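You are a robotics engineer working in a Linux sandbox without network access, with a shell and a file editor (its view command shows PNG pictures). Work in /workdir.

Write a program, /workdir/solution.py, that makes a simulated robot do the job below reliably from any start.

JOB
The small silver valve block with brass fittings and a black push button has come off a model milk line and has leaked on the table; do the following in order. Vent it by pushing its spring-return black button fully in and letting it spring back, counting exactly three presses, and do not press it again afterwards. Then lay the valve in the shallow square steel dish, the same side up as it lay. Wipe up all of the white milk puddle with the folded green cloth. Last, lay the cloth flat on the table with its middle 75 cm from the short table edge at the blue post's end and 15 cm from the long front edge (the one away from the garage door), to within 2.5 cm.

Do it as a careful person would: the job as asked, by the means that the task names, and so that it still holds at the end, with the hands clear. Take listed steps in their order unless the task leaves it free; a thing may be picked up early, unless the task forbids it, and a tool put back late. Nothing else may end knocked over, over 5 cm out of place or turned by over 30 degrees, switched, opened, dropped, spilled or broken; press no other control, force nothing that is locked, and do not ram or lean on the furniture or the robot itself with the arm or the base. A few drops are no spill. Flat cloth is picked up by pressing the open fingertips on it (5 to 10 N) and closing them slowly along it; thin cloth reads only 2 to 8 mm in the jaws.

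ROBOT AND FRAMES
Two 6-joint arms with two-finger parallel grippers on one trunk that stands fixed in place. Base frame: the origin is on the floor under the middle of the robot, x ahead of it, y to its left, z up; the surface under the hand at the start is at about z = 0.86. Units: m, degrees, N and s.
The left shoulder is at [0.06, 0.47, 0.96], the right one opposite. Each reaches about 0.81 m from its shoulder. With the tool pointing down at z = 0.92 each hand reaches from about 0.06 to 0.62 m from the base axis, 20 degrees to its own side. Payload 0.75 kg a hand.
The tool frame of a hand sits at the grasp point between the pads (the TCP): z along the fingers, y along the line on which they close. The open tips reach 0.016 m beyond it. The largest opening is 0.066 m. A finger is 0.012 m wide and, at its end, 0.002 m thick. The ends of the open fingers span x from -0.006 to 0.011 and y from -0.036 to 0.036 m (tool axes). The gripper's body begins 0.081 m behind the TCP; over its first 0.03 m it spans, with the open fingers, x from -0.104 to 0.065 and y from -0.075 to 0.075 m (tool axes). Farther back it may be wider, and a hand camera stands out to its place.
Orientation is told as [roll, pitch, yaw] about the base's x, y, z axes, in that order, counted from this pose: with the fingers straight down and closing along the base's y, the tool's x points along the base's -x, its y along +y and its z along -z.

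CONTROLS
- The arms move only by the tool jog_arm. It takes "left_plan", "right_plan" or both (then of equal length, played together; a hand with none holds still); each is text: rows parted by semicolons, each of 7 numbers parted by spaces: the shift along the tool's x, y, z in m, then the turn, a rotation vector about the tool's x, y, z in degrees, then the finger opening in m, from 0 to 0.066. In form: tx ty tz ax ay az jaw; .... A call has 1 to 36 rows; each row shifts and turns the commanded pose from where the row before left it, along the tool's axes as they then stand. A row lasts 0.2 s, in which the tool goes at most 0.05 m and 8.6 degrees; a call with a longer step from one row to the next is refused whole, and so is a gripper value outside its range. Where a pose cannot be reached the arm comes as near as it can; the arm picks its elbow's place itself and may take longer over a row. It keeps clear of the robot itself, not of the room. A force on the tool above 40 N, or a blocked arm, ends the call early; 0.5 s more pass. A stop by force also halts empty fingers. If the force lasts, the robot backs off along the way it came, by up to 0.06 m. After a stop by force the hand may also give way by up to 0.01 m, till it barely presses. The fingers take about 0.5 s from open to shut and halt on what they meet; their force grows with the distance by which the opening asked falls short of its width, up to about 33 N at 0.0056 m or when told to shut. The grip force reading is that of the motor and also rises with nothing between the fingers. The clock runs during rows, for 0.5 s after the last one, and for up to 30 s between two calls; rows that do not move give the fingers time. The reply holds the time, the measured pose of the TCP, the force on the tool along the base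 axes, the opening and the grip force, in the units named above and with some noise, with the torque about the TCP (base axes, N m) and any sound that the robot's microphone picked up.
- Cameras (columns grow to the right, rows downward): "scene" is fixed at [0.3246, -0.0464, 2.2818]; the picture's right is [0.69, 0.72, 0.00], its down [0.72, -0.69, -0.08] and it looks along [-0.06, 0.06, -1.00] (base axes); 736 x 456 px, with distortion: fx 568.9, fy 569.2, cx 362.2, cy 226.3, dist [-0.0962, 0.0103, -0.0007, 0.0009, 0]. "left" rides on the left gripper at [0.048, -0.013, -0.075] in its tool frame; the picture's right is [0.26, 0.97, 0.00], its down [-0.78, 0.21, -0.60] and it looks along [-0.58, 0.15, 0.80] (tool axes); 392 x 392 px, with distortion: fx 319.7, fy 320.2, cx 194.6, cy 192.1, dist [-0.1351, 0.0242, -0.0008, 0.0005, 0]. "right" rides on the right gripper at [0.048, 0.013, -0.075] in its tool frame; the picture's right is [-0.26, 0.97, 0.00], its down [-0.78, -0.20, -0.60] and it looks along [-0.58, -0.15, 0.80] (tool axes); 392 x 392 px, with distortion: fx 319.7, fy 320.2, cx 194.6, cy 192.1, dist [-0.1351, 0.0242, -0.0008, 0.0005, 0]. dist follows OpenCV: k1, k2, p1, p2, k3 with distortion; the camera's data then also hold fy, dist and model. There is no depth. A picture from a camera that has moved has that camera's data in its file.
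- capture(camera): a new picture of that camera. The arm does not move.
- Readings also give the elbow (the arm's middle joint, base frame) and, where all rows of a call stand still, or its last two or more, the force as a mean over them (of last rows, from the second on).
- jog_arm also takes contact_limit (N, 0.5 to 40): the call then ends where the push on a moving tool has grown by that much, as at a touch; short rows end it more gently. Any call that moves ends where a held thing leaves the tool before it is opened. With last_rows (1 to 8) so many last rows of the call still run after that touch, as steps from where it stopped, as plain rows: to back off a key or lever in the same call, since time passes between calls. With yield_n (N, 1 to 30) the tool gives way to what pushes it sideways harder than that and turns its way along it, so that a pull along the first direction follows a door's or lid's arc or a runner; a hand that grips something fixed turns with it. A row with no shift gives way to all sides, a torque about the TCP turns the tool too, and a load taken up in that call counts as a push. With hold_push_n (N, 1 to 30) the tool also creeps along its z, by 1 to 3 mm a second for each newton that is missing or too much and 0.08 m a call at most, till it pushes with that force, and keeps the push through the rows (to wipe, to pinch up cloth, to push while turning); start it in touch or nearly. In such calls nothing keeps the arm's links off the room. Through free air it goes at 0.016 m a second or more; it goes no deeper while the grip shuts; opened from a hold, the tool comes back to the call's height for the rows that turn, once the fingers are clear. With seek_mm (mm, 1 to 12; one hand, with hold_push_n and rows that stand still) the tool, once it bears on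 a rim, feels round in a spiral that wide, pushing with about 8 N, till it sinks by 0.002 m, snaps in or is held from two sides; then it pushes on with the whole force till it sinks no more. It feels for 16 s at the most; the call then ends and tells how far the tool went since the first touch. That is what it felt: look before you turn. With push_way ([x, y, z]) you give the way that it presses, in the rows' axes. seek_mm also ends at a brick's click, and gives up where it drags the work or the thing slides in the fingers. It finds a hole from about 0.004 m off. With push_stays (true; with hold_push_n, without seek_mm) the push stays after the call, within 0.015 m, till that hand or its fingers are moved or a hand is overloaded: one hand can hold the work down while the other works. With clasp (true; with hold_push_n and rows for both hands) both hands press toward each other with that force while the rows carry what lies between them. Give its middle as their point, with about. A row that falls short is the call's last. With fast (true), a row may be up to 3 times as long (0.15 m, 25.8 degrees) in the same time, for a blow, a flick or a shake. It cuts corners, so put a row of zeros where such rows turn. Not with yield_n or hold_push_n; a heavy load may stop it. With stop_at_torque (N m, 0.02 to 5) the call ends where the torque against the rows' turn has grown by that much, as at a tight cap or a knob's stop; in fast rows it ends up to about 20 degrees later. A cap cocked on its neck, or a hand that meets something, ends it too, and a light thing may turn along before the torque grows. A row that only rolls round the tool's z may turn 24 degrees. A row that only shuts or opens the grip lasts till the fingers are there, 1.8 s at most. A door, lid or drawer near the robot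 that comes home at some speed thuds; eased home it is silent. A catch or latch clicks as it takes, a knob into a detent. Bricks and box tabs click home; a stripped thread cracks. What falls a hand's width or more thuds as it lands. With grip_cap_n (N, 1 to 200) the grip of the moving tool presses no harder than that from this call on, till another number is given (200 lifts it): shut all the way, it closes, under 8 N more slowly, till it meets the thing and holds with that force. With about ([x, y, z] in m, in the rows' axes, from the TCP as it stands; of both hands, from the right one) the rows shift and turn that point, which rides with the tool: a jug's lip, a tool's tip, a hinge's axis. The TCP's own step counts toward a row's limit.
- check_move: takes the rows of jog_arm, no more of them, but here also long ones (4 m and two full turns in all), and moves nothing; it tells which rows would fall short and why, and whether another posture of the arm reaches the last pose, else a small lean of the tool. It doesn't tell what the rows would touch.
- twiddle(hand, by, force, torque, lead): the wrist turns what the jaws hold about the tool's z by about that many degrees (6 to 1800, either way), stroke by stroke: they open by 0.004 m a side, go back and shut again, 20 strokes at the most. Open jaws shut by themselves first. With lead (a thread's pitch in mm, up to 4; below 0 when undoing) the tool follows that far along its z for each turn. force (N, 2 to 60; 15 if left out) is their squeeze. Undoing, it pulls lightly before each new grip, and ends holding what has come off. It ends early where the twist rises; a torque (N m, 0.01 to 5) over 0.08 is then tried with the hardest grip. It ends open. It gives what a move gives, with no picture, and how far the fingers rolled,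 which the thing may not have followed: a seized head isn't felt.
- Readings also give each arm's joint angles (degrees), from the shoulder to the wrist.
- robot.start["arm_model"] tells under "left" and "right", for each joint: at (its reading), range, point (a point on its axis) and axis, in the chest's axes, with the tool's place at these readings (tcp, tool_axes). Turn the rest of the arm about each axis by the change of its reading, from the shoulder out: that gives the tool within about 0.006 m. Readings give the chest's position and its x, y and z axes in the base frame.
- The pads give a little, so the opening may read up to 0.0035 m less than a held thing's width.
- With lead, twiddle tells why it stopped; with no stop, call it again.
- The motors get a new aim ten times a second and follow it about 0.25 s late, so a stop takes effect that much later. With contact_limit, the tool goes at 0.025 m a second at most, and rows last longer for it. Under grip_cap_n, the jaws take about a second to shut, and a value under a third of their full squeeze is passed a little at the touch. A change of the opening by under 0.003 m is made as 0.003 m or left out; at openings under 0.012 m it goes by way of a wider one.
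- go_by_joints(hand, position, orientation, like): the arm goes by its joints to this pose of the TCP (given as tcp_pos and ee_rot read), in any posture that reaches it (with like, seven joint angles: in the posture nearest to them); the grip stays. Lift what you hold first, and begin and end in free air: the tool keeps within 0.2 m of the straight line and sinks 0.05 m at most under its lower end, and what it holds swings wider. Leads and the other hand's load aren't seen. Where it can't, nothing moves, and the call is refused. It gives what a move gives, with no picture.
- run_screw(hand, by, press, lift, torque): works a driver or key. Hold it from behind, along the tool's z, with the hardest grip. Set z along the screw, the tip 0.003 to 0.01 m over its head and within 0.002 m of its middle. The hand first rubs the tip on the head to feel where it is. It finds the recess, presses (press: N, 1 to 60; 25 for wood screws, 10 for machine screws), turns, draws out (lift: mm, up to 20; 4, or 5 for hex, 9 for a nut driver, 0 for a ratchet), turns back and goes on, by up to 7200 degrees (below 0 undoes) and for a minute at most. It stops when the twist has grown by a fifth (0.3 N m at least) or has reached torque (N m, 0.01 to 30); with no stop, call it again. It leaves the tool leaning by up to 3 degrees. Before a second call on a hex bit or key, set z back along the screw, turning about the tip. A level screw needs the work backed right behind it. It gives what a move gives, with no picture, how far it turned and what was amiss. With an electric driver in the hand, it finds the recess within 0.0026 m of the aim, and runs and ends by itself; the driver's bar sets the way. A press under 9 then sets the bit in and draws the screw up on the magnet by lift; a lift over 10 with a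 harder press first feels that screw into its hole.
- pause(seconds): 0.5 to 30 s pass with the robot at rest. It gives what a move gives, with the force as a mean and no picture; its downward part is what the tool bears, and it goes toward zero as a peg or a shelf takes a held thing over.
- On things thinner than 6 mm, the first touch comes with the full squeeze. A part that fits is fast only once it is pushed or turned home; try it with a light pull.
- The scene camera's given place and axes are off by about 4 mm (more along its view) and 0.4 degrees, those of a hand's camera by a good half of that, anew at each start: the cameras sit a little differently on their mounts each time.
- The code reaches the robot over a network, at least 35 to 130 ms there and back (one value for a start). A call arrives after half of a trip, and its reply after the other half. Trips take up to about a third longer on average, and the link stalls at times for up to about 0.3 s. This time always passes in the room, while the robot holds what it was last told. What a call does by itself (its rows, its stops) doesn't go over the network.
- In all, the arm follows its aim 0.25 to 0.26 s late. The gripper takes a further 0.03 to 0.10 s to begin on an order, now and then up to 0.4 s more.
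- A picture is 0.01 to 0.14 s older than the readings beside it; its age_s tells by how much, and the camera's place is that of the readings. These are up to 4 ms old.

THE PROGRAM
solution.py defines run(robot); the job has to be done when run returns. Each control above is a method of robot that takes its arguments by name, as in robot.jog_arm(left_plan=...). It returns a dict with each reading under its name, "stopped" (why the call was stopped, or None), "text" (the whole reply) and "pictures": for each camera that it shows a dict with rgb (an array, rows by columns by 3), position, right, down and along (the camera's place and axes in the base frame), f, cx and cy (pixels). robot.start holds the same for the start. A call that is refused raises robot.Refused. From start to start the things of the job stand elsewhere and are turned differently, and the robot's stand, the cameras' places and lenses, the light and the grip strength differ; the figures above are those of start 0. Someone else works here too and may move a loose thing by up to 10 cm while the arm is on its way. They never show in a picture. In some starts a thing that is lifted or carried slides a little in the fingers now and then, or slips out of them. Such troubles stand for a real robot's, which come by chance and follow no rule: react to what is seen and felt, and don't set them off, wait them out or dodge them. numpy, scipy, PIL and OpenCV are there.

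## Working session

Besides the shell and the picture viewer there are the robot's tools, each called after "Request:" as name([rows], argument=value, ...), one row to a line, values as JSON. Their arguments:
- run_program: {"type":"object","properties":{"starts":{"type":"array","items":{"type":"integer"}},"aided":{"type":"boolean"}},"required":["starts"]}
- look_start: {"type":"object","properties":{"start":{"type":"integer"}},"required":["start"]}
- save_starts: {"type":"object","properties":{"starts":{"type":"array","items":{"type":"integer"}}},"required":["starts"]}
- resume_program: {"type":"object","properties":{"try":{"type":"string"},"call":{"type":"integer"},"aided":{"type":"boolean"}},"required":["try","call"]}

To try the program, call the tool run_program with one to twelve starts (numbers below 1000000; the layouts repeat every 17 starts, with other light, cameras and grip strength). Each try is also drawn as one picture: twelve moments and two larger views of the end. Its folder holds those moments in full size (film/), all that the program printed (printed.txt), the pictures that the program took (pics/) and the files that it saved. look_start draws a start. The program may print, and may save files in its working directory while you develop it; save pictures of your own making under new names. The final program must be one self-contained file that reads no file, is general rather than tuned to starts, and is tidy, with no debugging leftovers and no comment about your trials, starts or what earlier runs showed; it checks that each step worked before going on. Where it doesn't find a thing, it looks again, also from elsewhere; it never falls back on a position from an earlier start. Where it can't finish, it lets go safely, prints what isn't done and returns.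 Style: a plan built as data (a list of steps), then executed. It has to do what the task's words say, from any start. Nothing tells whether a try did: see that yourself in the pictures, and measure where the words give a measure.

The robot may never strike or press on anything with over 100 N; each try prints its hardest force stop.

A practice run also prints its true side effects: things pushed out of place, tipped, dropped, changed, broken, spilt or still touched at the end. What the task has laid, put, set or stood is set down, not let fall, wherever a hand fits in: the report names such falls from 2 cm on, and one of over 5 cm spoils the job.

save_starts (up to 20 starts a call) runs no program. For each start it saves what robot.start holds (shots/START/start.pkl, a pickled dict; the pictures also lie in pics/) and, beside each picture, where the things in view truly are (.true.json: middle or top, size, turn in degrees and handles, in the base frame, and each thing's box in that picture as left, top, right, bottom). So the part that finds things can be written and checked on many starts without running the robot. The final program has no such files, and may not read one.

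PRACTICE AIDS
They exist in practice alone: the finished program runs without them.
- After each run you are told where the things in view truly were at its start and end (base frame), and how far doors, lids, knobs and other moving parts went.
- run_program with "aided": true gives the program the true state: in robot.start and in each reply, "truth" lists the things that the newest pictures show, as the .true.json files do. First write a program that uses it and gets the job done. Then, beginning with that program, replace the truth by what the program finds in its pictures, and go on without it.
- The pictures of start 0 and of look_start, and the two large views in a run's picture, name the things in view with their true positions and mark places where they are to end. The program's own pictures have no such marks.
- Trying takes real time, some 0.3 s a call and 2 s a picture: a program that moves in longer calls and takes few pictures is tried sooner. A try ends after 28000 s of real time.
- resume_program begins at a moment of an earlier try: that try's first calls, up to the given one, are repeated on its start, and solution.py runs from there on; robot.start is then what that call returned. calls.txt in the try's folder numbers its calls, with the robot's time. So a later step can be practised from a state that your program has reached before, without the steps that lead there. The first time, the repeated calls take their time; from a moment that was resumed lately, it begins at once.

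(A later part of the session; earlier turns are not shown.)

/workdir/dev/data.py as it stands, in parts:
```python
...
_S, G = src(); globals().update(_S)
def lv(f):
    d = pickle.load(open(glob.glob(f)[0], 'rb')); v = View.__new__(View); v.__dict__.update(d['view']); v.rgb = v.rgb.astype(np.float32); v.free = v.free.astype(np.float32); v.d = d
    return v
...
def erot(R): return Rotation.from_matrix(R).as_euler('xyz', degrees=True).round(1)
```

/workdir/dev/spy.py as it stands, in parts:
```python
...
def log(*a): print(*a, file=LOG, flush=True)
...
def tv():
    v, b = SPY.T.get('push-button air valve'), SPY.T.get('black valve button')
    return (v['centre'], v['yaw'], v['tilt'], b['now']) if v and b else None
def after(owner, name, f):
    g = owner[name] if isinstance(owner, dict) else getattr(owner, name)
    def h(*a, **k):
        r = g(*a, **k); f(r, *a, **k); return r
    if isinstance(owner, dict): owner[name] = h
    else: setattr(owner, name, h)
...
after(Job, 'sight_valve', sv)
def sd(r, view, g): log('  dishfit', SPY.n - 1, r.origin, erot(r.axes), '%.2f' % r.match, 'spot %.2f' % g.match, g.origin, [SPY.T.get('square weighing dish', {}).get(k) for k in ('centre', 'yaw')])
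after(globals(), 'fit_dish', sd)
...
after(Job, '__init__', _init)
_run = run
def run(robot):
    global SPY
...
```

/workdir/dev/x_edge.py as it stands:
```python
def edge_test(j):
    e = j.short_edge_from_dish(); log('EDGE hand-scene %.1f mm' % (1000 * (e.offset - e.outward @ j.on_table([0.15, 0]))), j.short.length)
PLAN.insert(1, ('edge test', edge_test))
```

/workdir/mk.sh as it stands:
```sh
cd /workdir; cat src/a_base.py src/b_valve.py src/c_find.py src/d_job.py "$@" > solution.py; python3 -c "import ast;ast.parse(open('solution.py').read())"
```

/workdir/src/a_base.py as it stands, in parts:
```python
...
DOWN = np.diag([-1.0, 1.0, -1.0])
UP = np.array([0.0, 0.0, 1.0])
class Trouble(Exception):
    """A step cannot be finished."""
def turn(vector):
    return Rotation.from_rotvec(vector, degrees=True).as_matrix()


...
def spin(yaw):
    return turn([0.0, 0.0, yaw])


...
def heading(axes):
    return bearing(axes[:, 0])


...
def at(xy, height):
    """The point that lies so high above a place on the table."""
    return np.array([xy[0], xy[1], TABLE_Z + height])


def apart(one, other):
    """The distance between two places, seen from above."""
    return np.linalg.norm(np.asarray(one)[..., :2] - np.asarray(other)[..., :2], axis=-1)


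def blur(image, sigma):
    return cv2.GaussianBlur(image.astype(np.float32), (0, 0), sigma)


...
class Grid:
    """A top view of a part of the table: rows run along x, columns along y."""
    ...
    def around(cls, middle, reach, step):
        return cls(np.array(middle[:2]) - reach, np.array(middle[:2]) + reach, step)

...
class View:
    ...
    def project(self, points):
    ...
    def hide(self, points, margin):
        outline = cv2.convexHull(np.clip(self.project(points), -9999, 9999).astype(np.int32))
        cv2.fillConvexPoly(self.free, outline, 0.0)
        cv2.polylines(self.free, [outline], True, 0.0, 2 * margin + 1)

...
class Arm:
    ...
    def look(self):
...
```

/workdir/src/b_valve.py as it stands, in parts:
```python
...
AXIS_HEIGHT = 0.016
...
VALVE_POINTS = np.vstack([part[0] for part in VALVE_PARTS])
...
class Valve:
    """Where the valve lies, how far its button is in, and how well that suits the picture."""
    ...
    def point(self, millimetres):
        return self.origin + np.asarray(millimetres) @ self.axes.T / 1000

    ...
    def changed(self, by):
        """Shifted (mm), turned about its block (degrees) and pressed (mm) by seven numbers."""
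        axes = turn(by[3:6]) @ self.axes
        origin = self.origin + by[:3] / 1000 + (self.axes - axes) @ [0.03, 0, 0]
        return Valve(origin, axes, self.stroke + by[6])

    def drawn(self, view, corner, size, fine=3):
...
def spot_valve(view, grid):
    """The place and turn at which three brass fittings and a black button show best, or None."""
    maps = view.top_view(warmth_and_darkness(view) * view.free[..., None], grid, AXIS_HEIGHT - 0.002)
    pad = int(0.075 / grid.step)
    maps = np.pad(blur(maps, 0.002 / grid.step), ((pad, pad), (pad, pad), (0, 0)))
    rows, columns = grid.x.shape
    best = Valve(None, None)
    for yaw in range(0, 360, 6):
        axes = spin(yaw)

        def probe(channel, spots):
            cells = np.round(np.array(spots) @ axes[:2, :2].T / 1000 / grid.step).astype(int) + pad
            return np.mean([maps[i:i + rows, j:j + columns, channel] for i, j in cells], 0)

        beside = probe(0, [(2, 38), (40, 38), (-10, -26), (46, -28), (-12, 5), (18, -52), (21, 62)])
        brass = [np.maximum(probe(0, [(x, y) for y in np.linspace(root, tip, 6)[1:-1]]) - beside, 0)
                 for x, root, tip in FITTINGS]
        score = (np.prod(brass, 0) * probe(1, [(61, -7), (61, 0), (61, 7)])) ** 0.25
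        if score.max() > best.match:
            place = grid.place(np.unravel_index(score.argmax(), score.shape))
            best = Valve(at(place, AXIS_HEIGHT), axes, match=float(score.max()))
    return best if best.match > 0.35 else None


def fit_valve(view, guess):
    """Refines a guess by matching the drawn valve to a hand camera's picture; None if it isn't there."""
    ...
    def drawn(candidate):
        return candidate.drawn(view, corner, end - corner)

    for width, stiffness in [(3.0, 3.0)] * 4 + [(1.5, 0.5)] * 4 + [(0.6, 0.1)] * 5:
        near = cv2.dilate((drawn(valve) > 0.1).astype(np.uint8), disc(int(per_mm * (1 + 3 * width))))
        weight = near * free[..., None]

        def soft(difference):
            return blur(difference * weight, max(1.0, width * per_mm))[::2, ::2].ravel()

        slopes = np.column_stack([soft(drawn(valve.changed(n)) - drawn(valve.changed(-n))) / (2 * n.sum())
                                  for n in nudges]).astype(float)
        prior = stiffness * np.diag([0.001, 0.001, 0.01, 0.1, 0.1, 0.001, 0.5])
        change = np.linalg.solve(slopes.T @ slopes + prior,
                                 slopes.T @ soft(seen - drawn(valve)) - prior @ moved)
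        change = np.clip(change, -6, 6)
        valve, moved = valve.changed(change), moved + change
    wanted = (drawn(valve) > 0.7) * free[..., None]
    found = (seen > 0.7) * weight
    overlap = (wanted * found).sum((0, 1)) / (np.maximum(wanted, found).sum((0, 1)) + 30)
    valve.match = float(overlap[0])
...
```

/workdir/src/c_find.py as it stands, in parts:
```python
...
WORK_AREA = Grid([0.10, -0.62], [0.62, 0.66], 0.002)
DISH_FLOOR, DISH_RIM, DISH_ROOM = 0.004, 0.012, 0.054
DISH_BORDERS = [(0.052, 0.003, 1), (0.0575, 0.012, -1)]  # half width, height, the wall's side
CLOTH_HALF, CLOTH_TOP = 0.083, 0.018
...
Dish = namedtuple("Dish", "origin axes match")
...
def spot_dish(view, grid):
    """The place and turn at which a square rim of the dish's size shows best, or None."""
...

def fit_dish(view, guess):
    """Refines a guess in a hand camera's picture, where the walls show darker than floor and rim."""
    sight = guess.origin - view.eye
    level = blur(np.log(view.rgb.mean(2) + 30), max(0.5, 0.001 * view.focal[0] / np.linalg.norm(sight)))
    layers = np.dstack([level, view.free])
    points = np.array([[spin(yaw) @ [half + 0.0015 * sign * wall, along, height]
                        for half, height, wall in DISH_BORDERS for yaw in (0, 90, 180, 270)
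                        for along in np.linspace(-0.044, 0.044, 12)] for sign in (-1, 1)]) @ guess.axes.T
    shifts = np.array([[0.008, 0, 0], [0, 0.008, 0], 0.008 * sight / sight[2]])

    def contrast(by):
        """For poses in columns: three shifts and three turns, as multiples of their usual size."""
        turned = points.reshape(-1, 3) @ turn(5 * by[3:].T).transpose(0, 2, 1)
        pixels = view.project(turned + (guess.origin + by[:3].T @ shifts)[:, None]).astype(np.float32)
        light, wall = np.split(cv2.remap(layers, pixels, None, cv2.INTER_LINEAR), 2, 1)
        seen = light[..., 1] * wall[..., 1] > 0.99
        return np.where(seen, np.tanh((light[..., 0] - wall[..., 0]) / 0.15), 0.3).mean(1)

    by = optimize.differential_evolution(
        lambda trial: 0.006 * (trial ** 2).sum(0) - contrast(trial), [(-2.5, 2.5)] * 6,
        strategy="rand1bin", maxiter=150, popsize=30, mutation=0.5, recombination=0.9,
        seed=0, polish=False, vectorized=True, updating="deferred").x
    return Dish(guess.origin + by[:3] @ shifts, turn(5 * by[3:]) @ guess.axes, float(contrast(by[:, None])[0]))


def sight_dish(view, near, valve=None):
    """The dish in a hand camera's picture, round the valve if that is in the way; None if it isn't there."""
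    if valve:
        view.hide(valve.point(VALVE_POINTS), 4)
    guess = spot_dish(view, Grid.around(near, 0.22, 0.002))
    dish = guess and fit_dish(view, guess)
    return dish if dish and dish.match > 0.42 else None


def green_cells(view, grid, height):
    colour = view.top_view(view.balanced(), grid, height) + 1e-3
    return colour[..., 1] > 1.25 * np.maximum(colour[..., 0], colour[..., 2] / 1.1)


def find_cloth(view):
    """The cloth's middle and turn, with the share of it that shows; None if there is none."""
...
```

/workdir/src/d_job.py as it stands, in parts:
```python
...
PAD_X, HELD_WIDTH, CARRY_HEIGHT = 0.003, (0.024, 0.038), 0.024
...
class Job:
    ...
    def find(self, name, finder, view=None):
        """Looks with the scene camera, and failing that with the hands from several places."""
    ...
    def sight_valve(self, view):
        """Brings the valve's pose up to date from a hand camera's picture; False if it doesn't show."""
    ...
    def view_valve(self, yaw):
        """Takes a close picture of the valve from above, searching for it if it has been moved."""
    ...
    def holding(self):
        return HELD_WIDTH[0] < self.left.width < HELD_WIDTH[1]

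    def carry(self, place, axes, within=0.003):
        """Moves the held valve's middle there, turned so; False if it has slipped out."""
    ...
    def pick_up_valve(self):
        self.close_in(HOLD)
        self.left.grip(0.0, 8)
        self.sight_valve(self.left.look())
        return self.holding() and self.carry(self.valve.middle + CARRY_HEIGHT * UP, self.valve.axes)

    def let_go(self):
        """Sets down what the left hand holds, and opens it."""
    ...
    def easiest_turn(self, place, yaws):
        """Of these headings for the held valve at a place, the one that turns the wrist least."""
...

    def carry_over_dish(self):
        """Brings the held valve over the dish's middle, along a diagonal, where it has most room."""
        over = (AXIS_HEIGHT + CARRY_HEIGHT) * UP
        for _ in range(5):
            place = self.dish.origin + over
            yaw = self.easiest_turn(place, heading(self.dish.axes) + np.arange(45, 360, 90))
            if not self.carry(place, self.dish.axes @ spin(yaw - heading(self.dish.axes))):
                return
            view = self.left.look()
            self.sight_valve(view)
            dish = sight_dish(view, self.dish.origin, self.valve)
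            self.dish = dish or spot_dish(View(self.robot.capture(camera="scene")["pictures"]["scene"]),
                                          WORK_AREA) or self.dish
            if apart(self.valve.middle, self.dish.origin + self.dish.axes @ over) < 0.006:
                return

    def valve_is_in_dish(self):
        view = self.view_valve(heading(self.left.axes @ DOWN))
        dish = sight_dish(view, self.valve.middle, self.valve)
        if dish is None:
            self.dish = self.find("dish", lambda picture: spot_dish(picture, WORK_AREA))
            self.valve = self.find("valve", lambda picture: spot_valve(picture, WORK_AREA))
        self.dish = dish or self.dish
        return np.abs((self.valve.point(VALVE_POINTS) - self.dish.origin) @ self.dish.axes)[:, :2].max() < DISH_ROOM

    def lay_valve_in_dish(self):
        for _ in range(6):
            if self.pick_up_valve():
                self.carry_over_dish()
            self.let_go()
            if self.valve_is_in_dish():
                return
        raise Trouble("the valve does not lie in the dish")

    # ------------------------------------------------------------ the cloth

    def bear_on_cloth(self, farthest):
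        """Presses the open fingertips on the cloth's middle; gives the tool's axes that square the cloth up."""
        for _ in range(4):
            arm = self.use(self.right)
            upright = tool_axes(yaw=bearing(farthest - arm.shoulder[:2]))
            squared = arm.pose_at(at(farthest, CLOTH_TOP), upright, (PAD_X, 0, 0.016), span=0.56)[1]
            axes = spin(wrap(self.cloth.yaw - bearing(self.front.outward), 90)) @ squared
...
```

View /tmp/a.png

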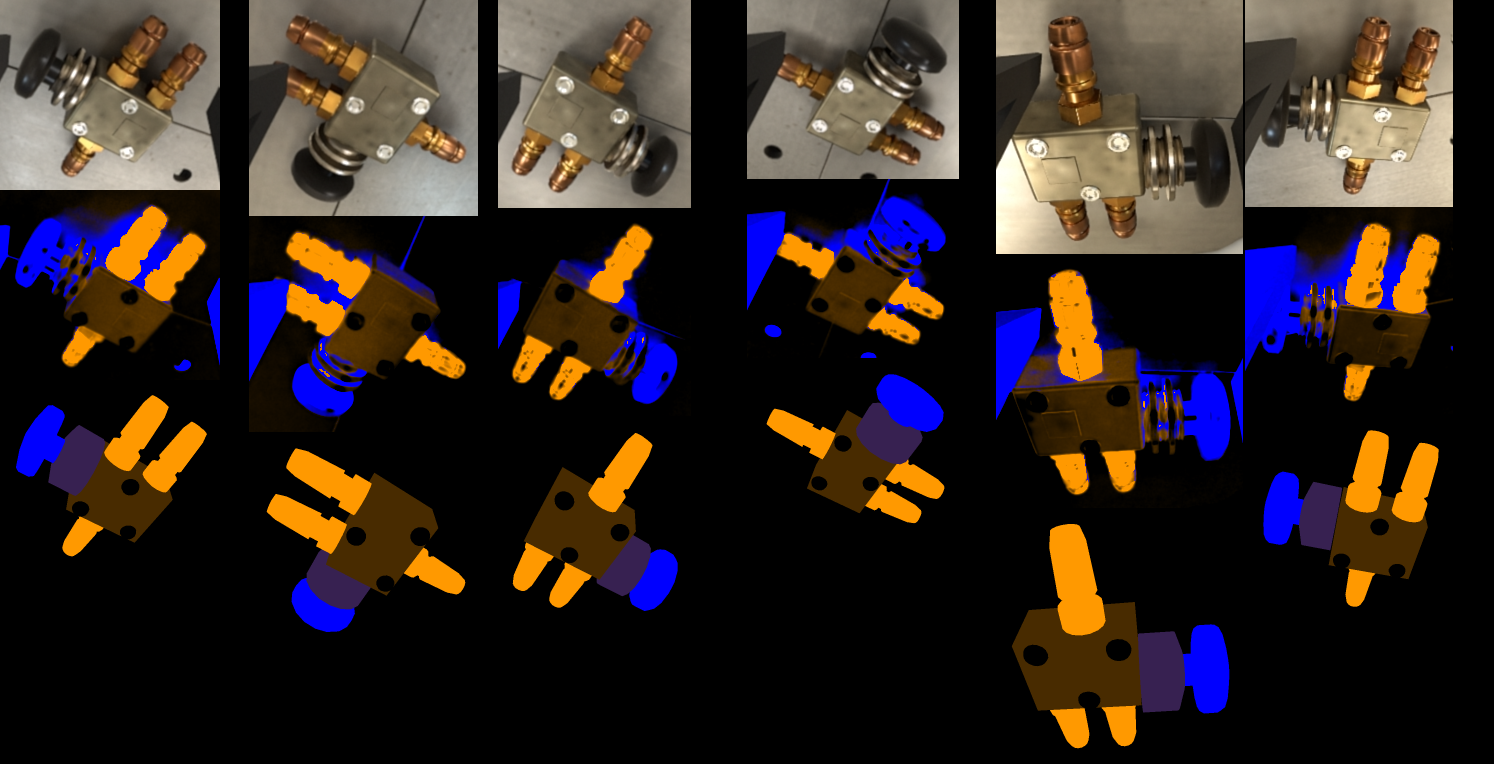

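```bash
cd /workdir && python3 - <<'E'
s=open('src/b_valve.py').read()
s=s.replace("axes = turn(by[3:6]) @ self.axes","axes = self.axes @ turn(by[3:6])")
s=s.replace('''        return candidate.drawn(view, corner, end - corner)

''','''        return candidate.drawn(view, corner, end - corner)

    button = drawn(guess)[..., 1] > 0.7
    hidden = 300.0 * (free[button].sum() <= 0.7 * button.sum())  # then its pitch and stroke can't be told
''')
s=s.replace("np.diag([0.001, 0.001, 0.01, 0.1, 0.1, 0.001, 0.5])","np.diag([0.001, 0.001, 0.01, 0.1, 0.3 + hidden, 0.001, 0.5 + hidden])")
open('src/b_valve.py','w').write(s)

s=open('src/c_find.py').read()
s=s.replace("[(0.052, 0.003, 1), (0.0575, 0.012, -1)]","[(0.054, 0.003, 1), (0.06, 0.012, -1)]").replace("DISH_FLOOR, DISH_RIM, DISH_ROOM = 0.004, 0.012, 0.054","DISH_RIM, DISH_ROOM = 0.012, 0.054")
a=s.index('def fit_dish'); b=s.index('def green_cells')
s=s[:a]+'''def fit_dish(view, guess):
    """Refines a guess in a hand camera's picture, where the walls show darker than floor and rim.

    Gives None unless two walls that meet are there.
    """
    sight = guess.origin - view.eye
    level = blur(np.log(view.rgb.mean(2) + 30), max(0.5, 0.001 * view.focal[0] / np.linalg.norm(sight)))
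    layers = np.dstack([level, view.free])
    points = np.array([spin(yaw) @ [half + 0.0015 * sign * wall, along, height]
                       for sign in (-1, 1) for yaw in (0, 180, 90, 270) for half, height, wall in DISH_BORDERS
                       for along in np.linspace(-0.046, 0.046, 12)]) @ guess.axes.T
    shifts = np.array([[0.012, 0, 0], [0, 0.012, 0], 0.004 * sight / sight[2]])

    def contrasts(by):
        """Along the borders, for poses in columns: three shifts and three turns, in units of their spread."""
        turned = points @ turn(by[3:].T * [3, 3, 7]).transpose(0, 2, 1)
        pixels = view.project(turned + (guess.origin + by[:3].T @ shifts)[:, None]).astype(np.float32)
        light, wall = np.split(cv2.remap(layers, pixels, None, cv2.INTER_LINEAR), 2, 1)
        return np.tanh((light[..., 0] - wall[..., 0]) / 0.15), light[..., 1] * wall[..., 1] > 0.99

    def cost(by):
        contrast, seen = contrasts(by)
        return 0.006 * (by ** 2).sum(0) - np.where(seen, contrast, 0.3).mean(1)

    best = optimize.differential_evolution(
        cost, [(-2.7, 2.7)] * 6, strategy="rand1bin", maxiter=150, popsize=40, mutation=0.5,
        recombination=0.9, seed=0, polish=False, vectorized=True, updating="deferred").x
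    contrast, seen = np.reshape(contrasts(best[:, None]), (2, 2, -1))
    match = ((contrast * seen).sum(1) / (seen.sum(1) + 3)).min()
    return Dish(guess.origin + best[:3] @ shifts, turn(best[3:] * [3, 3, 7]) @ guess.axes, match) if match > MM else None


MM = 0.35


def sight_dish(view, near):
    """The dish anywhere in a hand camera's picture, or None."""
    guess = spot_dish(view, Grid.around(near, 0.22, 0.002))
    return guess and fit_dish(view, guess)


'''+s[b:]
open('src/c_find.py','w').write(s)

s=open('src/d_job.py').read()
a=s.index('    def carry_over_dish'); b=s.index('    # ------------------------------------------------------------ the cloth')
s=s[:a]+'''    def carry_over_dish(self):
        """Brings the held valve over the dish's middle, along a diagonal; False if no dish shows there."""
        over = (AXIS_HEIGHT + CARRY_HEIGHT) * UP
        for _ in range(4):
            place = self.dish.origin + self.dish.axes @ over
            yaw = self.easiest_turn(place, heading(self.dish.axes) + np.arange(45, 360, 90))
            if not self.carry(place, self.dish.axes @ spin(yaw - heading(self.dish.axes))):
                return False
            view = self.left.look()
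            self.sight_valve(view)
            view.hide(self.valve.point(VALVE_POINTS), 4)
            dish = fit_dish(view, self.dish)
            if dish is None:
                return False
            self.dish = dish
            if apart(self.valve.middle, dish.origin + dish.axes @ over) < 0.005:
                break
        return True

    def valve_is_in_dish(self):
        view = self.view_valve(heading(self.left.axes @ DOWN))
        view.hide(self.valve.point(VALVE_POINTS), 4)
        dish = sight_dish(view, self.valve.middle)
        if dish is None:
            self.dish = self.find("dish", lambda picture: spot_dish(picture, WORK_AREA))
            self.valve = self.find("valve", lambda picture: spot_valve(picture, WORK_AREA))
        self.dish = dish or self.dish
        return np.abs((self.valve.point(VALVE_POINTS) - self.dish.origin) @ self.dish.axes)[:, :2].max() < DISH_ROOM

    def lay_valve_in_dish(self):
        wary = True
        for _ in range(7):
            if self.pick_up_valve():
                home = self.valve
                if not self.carry_over_dish() and self.holding() and wary:
                    self.carry(home.middle, home.axes)
                    wary = False
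            self.let_go()
            if self.valve_is_in_dish():
                return
        raise Trouble("the valve does not lie in the dish")

'''+s[b:]
open('src/d_job.py','w').write(s)
s=open('dev/spy.py').read()
s=s.replace("SPY.n - 1, r.origin, erot(r.axes), '%.2f' % r.match, 'spot","SPY.n - 1, r and (r.origin, erot(r.axes), '%.2f' % r.match), 'spot")
open('dev/spy.py','w').write(s)
E
cat >> dev/data.py <<'E'
def draw_dish(im, v, d, col=(255, 0, 0)):
    for a, z, _ in DISH_BORDERS:
        P = d.origin + np.array([[a, a, z], [a, -a, z], [-a, -a, z], [-a, a, z], [a, a, z]]) @ d.axes.T
        for u in v.project(np.vstack([np.linspace(p, q, 12) for p, q in zip(P, P[1:])])): cv2.circle(im, tuple(int(k) for k in np.round(u)), 1, col, -1)
    return im
def true_valve(T):
    T = T['push-button air valve']; ax = spin(T['yaw'] - 90); return Valve(np.array(T['centre']) + [0, 0, 0.002] - ax @ [0.0265, 0.0048, 0], ax)
def true_dish(T):
    T = T['square weighing dish']; return Dish(at(T['centre'], 0), spin(T['yaw']), 1)
E
cat > /tmp/t.py <<'E'
import sys,time; sys.path.insert(0,'dev')
from data import *
G['MM']=-1
for n in (1,29,31,26,28):
    v=lv('runs/012_start0/v%03d_*'%n); g=true_dish(v.d['T']); w=n>1 and fit_valve(v,true_valve(v.d['T']))
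    if w: v.hide(w.point(VALVE_POINTS),4); print('valve',w.middle,erot(w.axes),w.stroke)
    if n in (26,28): g=Dish(at(w.middle,0),w.axes@spin(45),1)
    for sh in ([0,0,0],[.015,-.01,0],[.06,0,0],[0,.06,0]):
        d=fit_dish(v,Dish(g.origin+sh,g.axes,1)); print(n,d.origin-g.origin,erot(d.axes),round(d.match,2))
for n in (6,7,14,21,23,24,27):
    v=lv('runs/012_start0/v%03d_*'%n);w=fit_valve(v,true_valve(v.d['T']));b=w.drawn(v,np.array([0,0]),np.array([392,392]))[...,1]>.7; print(n,erot(w.axes),w.stroke,v.free[b].mean())
E
python3 /tmp/t.py
```

```text
1 [-0.0052  0.0177 -0.0107] [  2.    2.3 -12.1] 0.55
1 [-0.0054  0.0177 -0.0106] [  2.    2.3 -12. ] 0.55
1 [ 0.0902 -0.0083 -0.0001] [  1.1  -1.7 -11.9] 0.05
1 [-0.0094  0.0406  0.0033] [  1.5  -5.7 -12.3] 0.06
valve [0.38   0.4281 0.903 ] [-1.4 -0.  33.1] 0.0
29 [ 0.0059  0.0006 -0.0032] [  0.4  -3.3 -13.5] 0.65
29 [ 0.0062  0.0009 -0.0027] [ -0.4  -2.9 -13.5] 0.65
29 [ 0.0424 -0.0069  0.0012] [ -1.8  -0.6 -14.1] 0.0
29 [ 0.0131  0.0432 -0.0013] [  1.3   1.  -11. ] 0.28
valve [0.3812 0.4393 0.88  ] [ 0.8  0.8 25.8] -0.1752163200615433
31 [0.0016 0.0109 0.0073] [  2.3   0.  -14.8] 0.76
31 [0.0015 0.0108 0.0071] [  2.    0.2 -14.9] 0.76
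31 [ 0.0473 -0.0012 -0.0002] [  0.2  -0.6 -14.8] 0.04
31 [ 0.017   0.0456 -0.0024] [  1.3  -2.9 -14.2] 0.02
valve [0.2813 0.1536 0.8776] [  0.8  -0.  -23.8] 0.011964810267703838
26 [-0.0293 -0.0119 -0.0007] [-1.5 -0.9  3.6] 0.14
26 [ 0.0331 -0.0253  0.0002] [ 0.5  0.  17.3] 0.02
26 [ 0.0454 -0.0186  0.    ] [-0.2 -0.8 22.3] 0.04
26 [-0.0025  0.0385  0.004 ] [-0.2  0.1 20.2] 0.02
valve [0.2809 0.1521 0.8783] [  3.4  -0.  -23.7] 0.0
28 [ 0.0138 -0.0133 -0.0001] [ 2.4 -2.6 19.8] 0.0
28 [ 0.0293 -0.0152  0.    ] [ 1.4 -2.1 20.9] 0.0
28 [ 0.0759 -0.0033 -0.0007] [ 1.5 -0.8 22.5] 0.0
28 [-0.0026  0.0437  0.0035] [ 2.9 -2.3 19.1] 0.01
6 [ 0.4 -2.1  3.2] -1.0824805018368866 0.9752332
7 [ 0.6 -2.1 -0.7] 2.9739177902433296 0.71787184
14 [ 0.8  0.4 -9.3] 3.948497510952645 0.7901575
21 [  0.9   0.5 -18.8] 3.7990115276203658 0.77928287
23 [  0.4   1.3 -23.5] 1.3054462959071234 1.0
24 [  1.6   0.1 -24.3] 0.04221353952099211 0.22926162
27 [  1.3   0.  -22.7] 0.0 0.0
```

```bash
cd /workdir && sed -i 's/free\[button\].sum() <= 0.7/free[button].sum() <= 0.5/' src/b_valve.py && python3 - <<'E'
s=open('src/c_find.py').read()
s=s.replace("[(0.054, 0.003, 1), (0.06, 0.012, -1)]","[(0.053, 0.003, 1), (0.059, 0.012, -1)]").replace("MM = 0.35\n\n\n","").replace("match > MM","match > 0.35")
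open('src/c_find.py','w').write(s)
s=open('dev/spy.py').read()
s=s.replace("_run = run\n",'''_pb = Job.press_button
def pb(j):
    j.seen = []; r = _pb(j); a, b, c = j.seen[-3:]
    log('PRESS', r, 'looks', len(j.seen), 'pad', a[0], a[1], 'in', b[2], 'stroke %.1f' % (b[3] - a[3]), 'w', b[4], b[5], 'turn', b[1][2], c[1][2], 'pic', SPY.n - 2); return r
Job.press_button = pb
after(Job, 'sight_valve', lambda r, j, view: getattr(j, 'seen', []).append(((j.valve.axes.T @ (j.left.position + j.left.axes[:, 0] * 0.003 - j.valve.origin) * 1000).round(1), erot(j.valve.axes.T @ j.left.axes @ DOWN), tv() and tv()[2:], j.valve.stroke, j.left.width, j.left.reply['left_gripper_force'])))
_run = run
''')
open('dev/spy.py','w').write(s)
E
cat > dev/sum.sh <<'E'
for d in "$@"; do echo "== $d"; grep -E "^(EDGE|PRESS|STOPPED|END|>> bring)|heard: [^c]|out of reach|False| milk|None spot" $d/log.txt | grep -v 'milk 0 ' | tr -s ' ' | cut -c1-135; done
E
sh mk.sh dev/spy.py dev/x_edge.py
```

```text
(no output)
```

Request:
run_program(starts=[6,22,24,10,13,15], aided=true)

```text
start 6: the program ran to its end; ended at 301 s after 171 calls; force stops 0; side effects: none; picture: runs/013_start6/film.png
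truly, at the start (base frame, m): black valve button middle [0.44, 0.101, 0.876], slid to -0.0 (shut 0.0, open 0.004); push-button air valve middle [0.434, 0.065, 0.874], turned 178.0 degrees; weigh dish top [0.347, 0.23, 0.864], turned -72.0 degrees; folded cleaning cloth middle [0.349, -0.326, 0.87], turned -77.0 degrees; table front strip top [0.375, -0.22, 0.86], turned -90.0 degrees; square weighing dish middle [0.347, 0.23, 0.866], turned -72.0 degrees; steel spur gear middle [0.575, -0.355, 0.874], turned -90.0 degrees; set-screw shaft collar middle [0.55, -0.43, 0.867], turned -90.0 degrees; scrubbing brush middle [0.665, -0.365, 0.877], turned -8.0 degrees
truly, at the end (base frame, m): black valve button middle [0.305, 0.244, 0.88], slid to -0.0 (shut 0.0, open 0.004); push-button air valve middle [0.334, 0.222, 0.878], turned -119.0 degrees; weigh dish top [0.347, 0.23, 0.864], turned -72.0 degrees; folded cleaning cloth middle [0.39, -0.184, 0.87], turned -91.0 degrees; table front strip top [0.375, -0.22, 0.86], turned -90.0 degrees
truly, parts that move: black valve button slides from 0 (shut) to 4 (open) mm: -0 at the start, -0 to 4 on the way, -0 at the end; bearing inner ring turns from 0 (shut) to 360 (open) degrees: 0 at the start, 0 to 0 on the way, 0 at the end; short puller jaw turns from -4 (shut) to 45 (open) degrees: -0 at the start, -0 to -0 on the way, -0 at the end
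Done: look over the table.
Done: edge test.
Done: press the button three times.
Done: lay the valve in the dish.
Done: wipe up the milk.
Done: lay the cloth in its place.
t 300.8 clicks 3

start 22: the program ran to its end; ended at 200 s after 172 calls; force stops 0; side effects: folded cloth was laid on the spill, not wiped over it; picture: runs/013_start22/film.png
truly, at the start (base frame, m): black valve button middle [0.43, 0.096, 0.876], slid to -0.0 (shut 0.0, open 0.004); push-button air valve middle [0.404, 0.121, 0.874], turned 54.0 degrees; weigh dish top [0.277, 0.357, 0.864], turned -87.0 degrees; folded cleaning cloth middle [0.289, -0.296, 0.87], turned 76.0 degrees; table front strip top [0.325, -0.17, 0.86], turned -90.0 degrees; steel spur gear middle [0.525, -0.305, 0.874], turned -90.0 degrees; set-screw shaft collar middle [0.5, -0.38, 0.867], turned -90.0 degrees; scrubbing brush middle [0.615, -0.315, 0.877], turned -8.0 degrees; split coupling cover middle [0.61, 0.526, 0.892], turned -90.0 degrees; push-type grease gun middle [0.621, -0.405, 0.879], turned 2.0 degrees; tin with rust-guard oil middle [0.515, -0.495, 0.882], turned -90.0 degrees; square weighing dish middle [0.277, 0.357, 0.866], turned -87.0 degrees
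truly, at the end (base frame, m): black valve button middle [0.398, 0.113, 0.876], slid to -0.0 (shut 0.0, open 0.004); push-button air valve middle [0.384, 0.146, 0.874], turned 30.0 degrees; folded cleaning cloth middle [0.289, -0.296, 0.87], turned 76.0 degrees; table front strip top [0.325, -0.17, 0.86], turned -90.0 degrees; bearing inner ring middle [0.621, 0.263, 0.892], turned to 0.0 degrees (shut 0.0, open 360.0); black pillow block bearing middle [0.623, 0.263, 0.893], turned -90.0 degrees; square weighing dish middle [0.277, 0.357, 0.866], turned -87.0 degrees; dark v-belt sheave middle [0.605, 0.402, 0.872], turned -90.0 degrees; polished stepped shaft middle [0.672, 0.377, 0.873], turned -90.0 degrees; brass terminal plate middle [0.769, 0.079, 0.894], turned -90.0 degrees; corroded stub shaft middle [0.765, 0.189, 0.874], turned -90.0 degrees; stainless tank lid middle [0.75, -0.032, 0.891], turned -90.0 degrees; short puller jaw middle [0.749, 0.353, 0.868], turned to -0.0 degrees (shut -4.0, open 45.0); long puller jaw middle [0.728, 0.385, 0.868], turned to -0.0 degrees (shut -4.0, open 45.0); flanged bronze bush middle [0.812, 0.066, 0.896], turned -82.0 degrees; two-jaw gear puller middle [0.766, 0.383, 0.871], turned -146.0 degrees
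truly, parts that move: black valve button slides from 0 (shut) to 4 (open) mm: -0 at the start, -0 to 4 on the way, -0 at the end; bearing inner ring turns from 0 (shut) to 360 (open) degrees: 0 at the start, 0 to 0 on the way, 0 at the end; short puller jaw turns from -4 (shut) to 45 (open) degrees: -0 at the start, -0 to -0 on the way, -0 at the end; long puller jaw turns from -4 (shut) to 45 (open) degrees: -0 at the start, -0 to -0 on the way, -0 at the end
Done: look over the table.
Done: edge test.
Stopped: the fingers could not be brought round the valve. Not done: press the button three times; lay the valve in the dish; wipe up the milk; lay the cloth in its place.
t 199.7 clicks 2

start 24: the program ran to its end; ended at 334 s after 199 calls; force stops 0; side effects: none; picture: runs/013_start24/film.png
truly, at the start (base frame, m): black valve button middle [0.267, -0.009, 0.876], slid to -0.0 (shut 0.0, open 0.004); push-button air valve middle [0.259, 0.026, 0.874], turned 20.0 degrees; weigh dish top [0.366, 0.203, 0.864], turned -46.0 degrees; folded cleaning cloth middle [0.348, -0.308, 0.87], turned -167.0 degrees; table front strip top [0.325, -0.22, 0.86], turned -90.0 degrees; square weighing dish middle [0.366, 0.203, 0.866], turned -46.0 degrees; bearing inner ring middle [0.621, 0.213, 0.892], turned to 0.0 degrees (shut 0.0, open 360.0); black pillow block bearing middle [0.623, 0.213, 0.893], turned -90.0 degrees; steel spur gear middle [0.525, -0.355, 0.874], turned -90.0 degrees; set-screw shaft collar middle [0.5, -0.43, 0.867], turned -90.0 degrees; dark v-belt sheave middle [0.605, 0.352, 0.872], turned -90.0 degrees; polished stepped shaft middle [0.672, 0.327, 0.873], turned -90.0 degrees
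truly, at the end (base frame, m): black valve button middle [0.359, 0.158, 0.88], slid to -0.0 (shut 0.0, open 0.004); push-button air valve middle [0.366, 0.193, 0.878], turned -5.0 degrees; weigh dish top [0.366, 0.203, 0.864], turned -46.0 degrees; folded cleaning cloth middle [0.338, -0.197, 0.87], turned 179.0 degrees; table front strip top [0.325, -0.22, 0.86], turned -90.0 degrees
truly, parts that move: black valve button slides from 0 (shut) to 4 (open) mm: -0 at the start, -0 to 4 on the way, -0 at the end; bearing inner ring turns from 0 (shut) to 360 (open) degrees: 0 at the start, 0 to 0 on the way, 0 at the end; grease gun nozzle slides from 0 (shut) to 14 (open) mm: -0 at the start, -0 to -0 on the way, -0 at the end
Done: look over the table.
Done: edge test.
Done: press the button three times.
Done: lay the valve in the dish.
Done: wipe up the milk.
Done: lay the cloth in its place.
t 334.2 clicks 3

start 10: the program ran to its end; ended at 328 s after 193 calls; force stops 0; side effects: none; picture: runs/013_start10/film.png
truly, at the start (base frame, m): black valve button middle [0.323, 0.152, 0.876], slid to -0.0 (shut 0.0, open 0.004); push-button air valve middle [0.289, 0.164, 0.874], turned 77.0 degrees; weigh dish top [0.392, 0.393, 0.864], turned -48.0 degrees; folded cleaning cloth middle [0.401, -0.241, 0.87], turned 90.0 degrees; table front strip top [0.375, -0.12, 0.86], turned -90.0 degrees; square weighing dish middle [0.392, 0.393, 0.866], turned -48.0 degrees; steel spur gear middle [0.575, -0.255, 0.874], turned -90.0 degrees; set-screw shaft collar middle [0.55, -0.33, 0.867], turned -90.0 degrees; scrubbing brush middle [0.665, -0.265, 0.877], turned -8.0 degrees; bearing inner ring middle [0.671, 0.313, 0.892], turned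 to 0.0 degrees (shut 0.0, open 360.0); black pillow block bearing middle [0.673, 0.313, 0.893], turned -90.0 degrees; push-type grease gun middle [0.671, -0.355, 0.879], turned 2.0 degrees; tin with rust-guard oil middle [0.565, -0.445, 0.882], turned -90.0 degrees
truly, at the end (base frame, m): black valve button middle [0.429, 0.391, 0.88], slid to -0.0 (shut 0.0, open 0.004); push-button air valve middle [0.394, 0.397, 0.878], turned 89.0 degrees; weigh dish top [0.392, 0.393, 0.864], turned -48.0 degrees; folded cleaning cloth middle [0.39, -0.089, 0.87], turned 89.0 degrees; table front strip top [0.375, -0.12, 0.86], turned -90.0 degrees
truly, parts that move: black valve button slides from 0 (shut) to 4 (open) mm: -0 at the start, -0 to 4 on the way, -0 at the end; bearing inner ring turns from 0 (shut) to 360 (open) degrees: 0 at the start, 0 to 0 on the way, 0 at the end; grease gun nozzle slides from 0 (shut) to 14 (open) mm: -0 at the start, -0 to -0 on the way, -0 at the end
Done: look over the table.
Done: edge test.
Done: press the button three times.
Done: lay the valve in the dish.
Done: wipe up the milk.
Done: lay the cloth in its place.
t 327.6 clicks 3

start 13: the program ran to its end; ended at 323 s after 199 calls; force stops 0; side effects: none; picture: runs/013_start13/film.png
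truly, at the start (base frame, m): black valve button middle [0.321, -0.004, 0.876], slid to -0.0 (shut 0.0, open 0.004); push-button air valve middle [0.291, 0.015, 0.874], turned 66.0 degrees; weigh dish top [0.407, 0.222, 0.864], turned -128.0 degrees; folded cleaning cloth middle [0.321, -0.206, 0.87], turned -61.0 degrees; table front strip top [0.375, -0.17, 0.86], turned -90.0 degrees; square weighing dish middle [0.407, 0.222, 0.866], turned -128.0 degrees; steel spur gear middle [0.575, -0.305, 0.874], turned -90.0 degrees; set-screw shaft collar middle [0.55, -0.38, 0.867], turned -90.0 degrees; bearing inner ring middle [0.671, 0.263, 0.892], turned to 0.0 degrees (shut 0.0, open 360.0); black pillow block bearing middle [0.673, 0.263, 0.893], turned -90.0 degrees; scrubbing brush middle [0.665, -0.315, 0.877], turned -8.0 degrees; dark v-belt sheave middle [0.654, 0.402, 0.872], turned -90.0 degrees
truly, at the end (base frame, m): black valve button middle [0.447, 0.223, 0.88], slid to -0.0 (shut 0.0, open 0.004); push-button air valve middle [0.411, 0.225, 0.878], turned 95.0 degrees; weigh dish top [0.407, 0.222, 0.864], turned -128.0 degrees; folded cleaning cloth middle [0.386, -0.135, 0.87], turned -90.0 degrees; table front strip top [0.375, -0.17, 0.86], turned -90.0 degrees
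truly, parts that move: black valve button slides from 0 (shut) to 4 (open) mm: -0 at the start, -0 to 4 on the way, -0 at the end; bearing inner ring turns from 0 (shut) to 360 (open) degrees: 0 at the start, 0 to 0 on the way, 0 at the end; grease gun nozzle slides from 0 (shut) to 14 (open) mm: -0 at the start, -0 to -0 on the way, -0 at the end
Done: look over the table.
Done: edge test.
Done: press the button three times.
Done: lay the valve in the dish.
Done: wipe up the milk.
Done: lay the cloth in its place.
t 323.3 clicks 3

start 15: the program ran to its end; ended at 237 s after 200 calls; force stops 0; side effects: folded cloth was laid on the spill, not wiped over it; picture: runs/013_start15/film.png
truly, at the start (base frame, m): black valve button middle [0.388, 0.064, 0.876], slid to -0.0 (shut 0.0, open 0.004); push-button air valve middle [0.424, 0.058, 0.874], turned -92.0 degrees; weigh dish top [0.272, 0.247, 0.864], turned 4.0 degrees; folded cleaning cloth middle [0.317, -0.254, 0.87], turned 80.0 degrees; table front strip top [0.325, -0.22, 0.86], turned -90.0 degrees; square weighing dish middle [0.272, 0.247, 0.866], turned 4.0 degrees; steel spur gear middle [0.525, -0.355, 0.874], turned -90.0 degrees; set-screw shaft collar middle [0.5, -0.43, 0.867], turned -90.0 degrees; bearing inner ring middle [0.621, 0.213, 0.892], turned to 0.0 degrees (shut 0.0, open 360.0); scrubbing brush middle [0.615, -0.365, 0.877], turned -8.0 degrees; black pillow block bearing middle [0.623, 0.213, 0.893], turned -90.0 degrees; dark v-belt sheave middle [0.605, 0.352, 0.872], turned -90.0 degrees; push-type grease gun middle [0.621, -0.455, 0.879], turned 2.0 degrees; polished stepped shaft middle [0.672, 0.327, 0.873], turned -90.0 degrees; stainless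 tank lid middle [0.75, -0.082, 0.891], turned -90.0 degrees
truly, at the end (base frame, m): black valve button middle [0.403, 0.071, 0.876], slid to -0.0 (shut 0.0, open 0.004); push-button air valve middle [0.433, 0.052, 0.874], turned -115.0 degrees; weigh dish top [0.272, 0.247, 0.864], turned 4.0 degrees; folded cleaning cloth middle [0.317, -0.254, 0.87], turned 80.0 degrees; table front strip top [0.325, -0.22, 0.86], turned -90.0 degrees; bearing inner ring middle [0.621, 0.213, 0.892], turned to 0.0 degrees (shut 0.0, open 360.0); black pillow block bearing middle [0.623, 0.213, 0.893], turned -90.0 degrees; square weighing dish middle [0.272, 0.247, 0.866], turned 4.0 degrees; brass terminal plate middle [0.769, 0.029, 0.894], turned -90.0 degrees; dark v-belt sheave middle [0.605, 0.352, 0.872], turned -90.0 degrees; corroded stub shaft middle [0.765, 0.139, 0.874], turned -90.0 degrees; stainless tank lid middle [0.75, -0.082, 0.891], turned -90.0 degrees; polished stepped shaft middle [0.672, 0.327, 0.873], turned -90.0 degrees; short puller jaw middle [0.749, 0.303, 0.868], turned to -0.0 degrees (shut -4.0, open 45.0); long puller jaw middle [0.728, 0.335, 0.868], turned to -0.0 degrees (shut -4.0, open 45.0); two-jaw gear puller middle [0.766, 0.333, 0.871], turned -146.0 degrees
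truly, parts that move: black valve button slides from 0 (shut) to 4 (open) mm: -0 at the start, -0 to 4 on the way, -0 at the end; bearing inner ring turns from 0 (shut) to 360 (open) degrees: 0 at the start, 0 to 0 on the way, 0 at the end; short puller jaw turns from -4 (shut) to 45 (open) degrees: -0 at the start, -0 to -0 on the way, -0 at the end; long puller jaw turns from -4 (shut) to 45 (open) degrees: -0 at the start, -0 to -0 on the way, -0 at the end
Done: look over the table.
Done: edge test.
Done: press the button three times.
Stopped: the fingers could not be brought round the valve. Not done: lay the valve in the dish; wipe up the milk; lay the cloth in its place.
t 236.5 clicks 3
```

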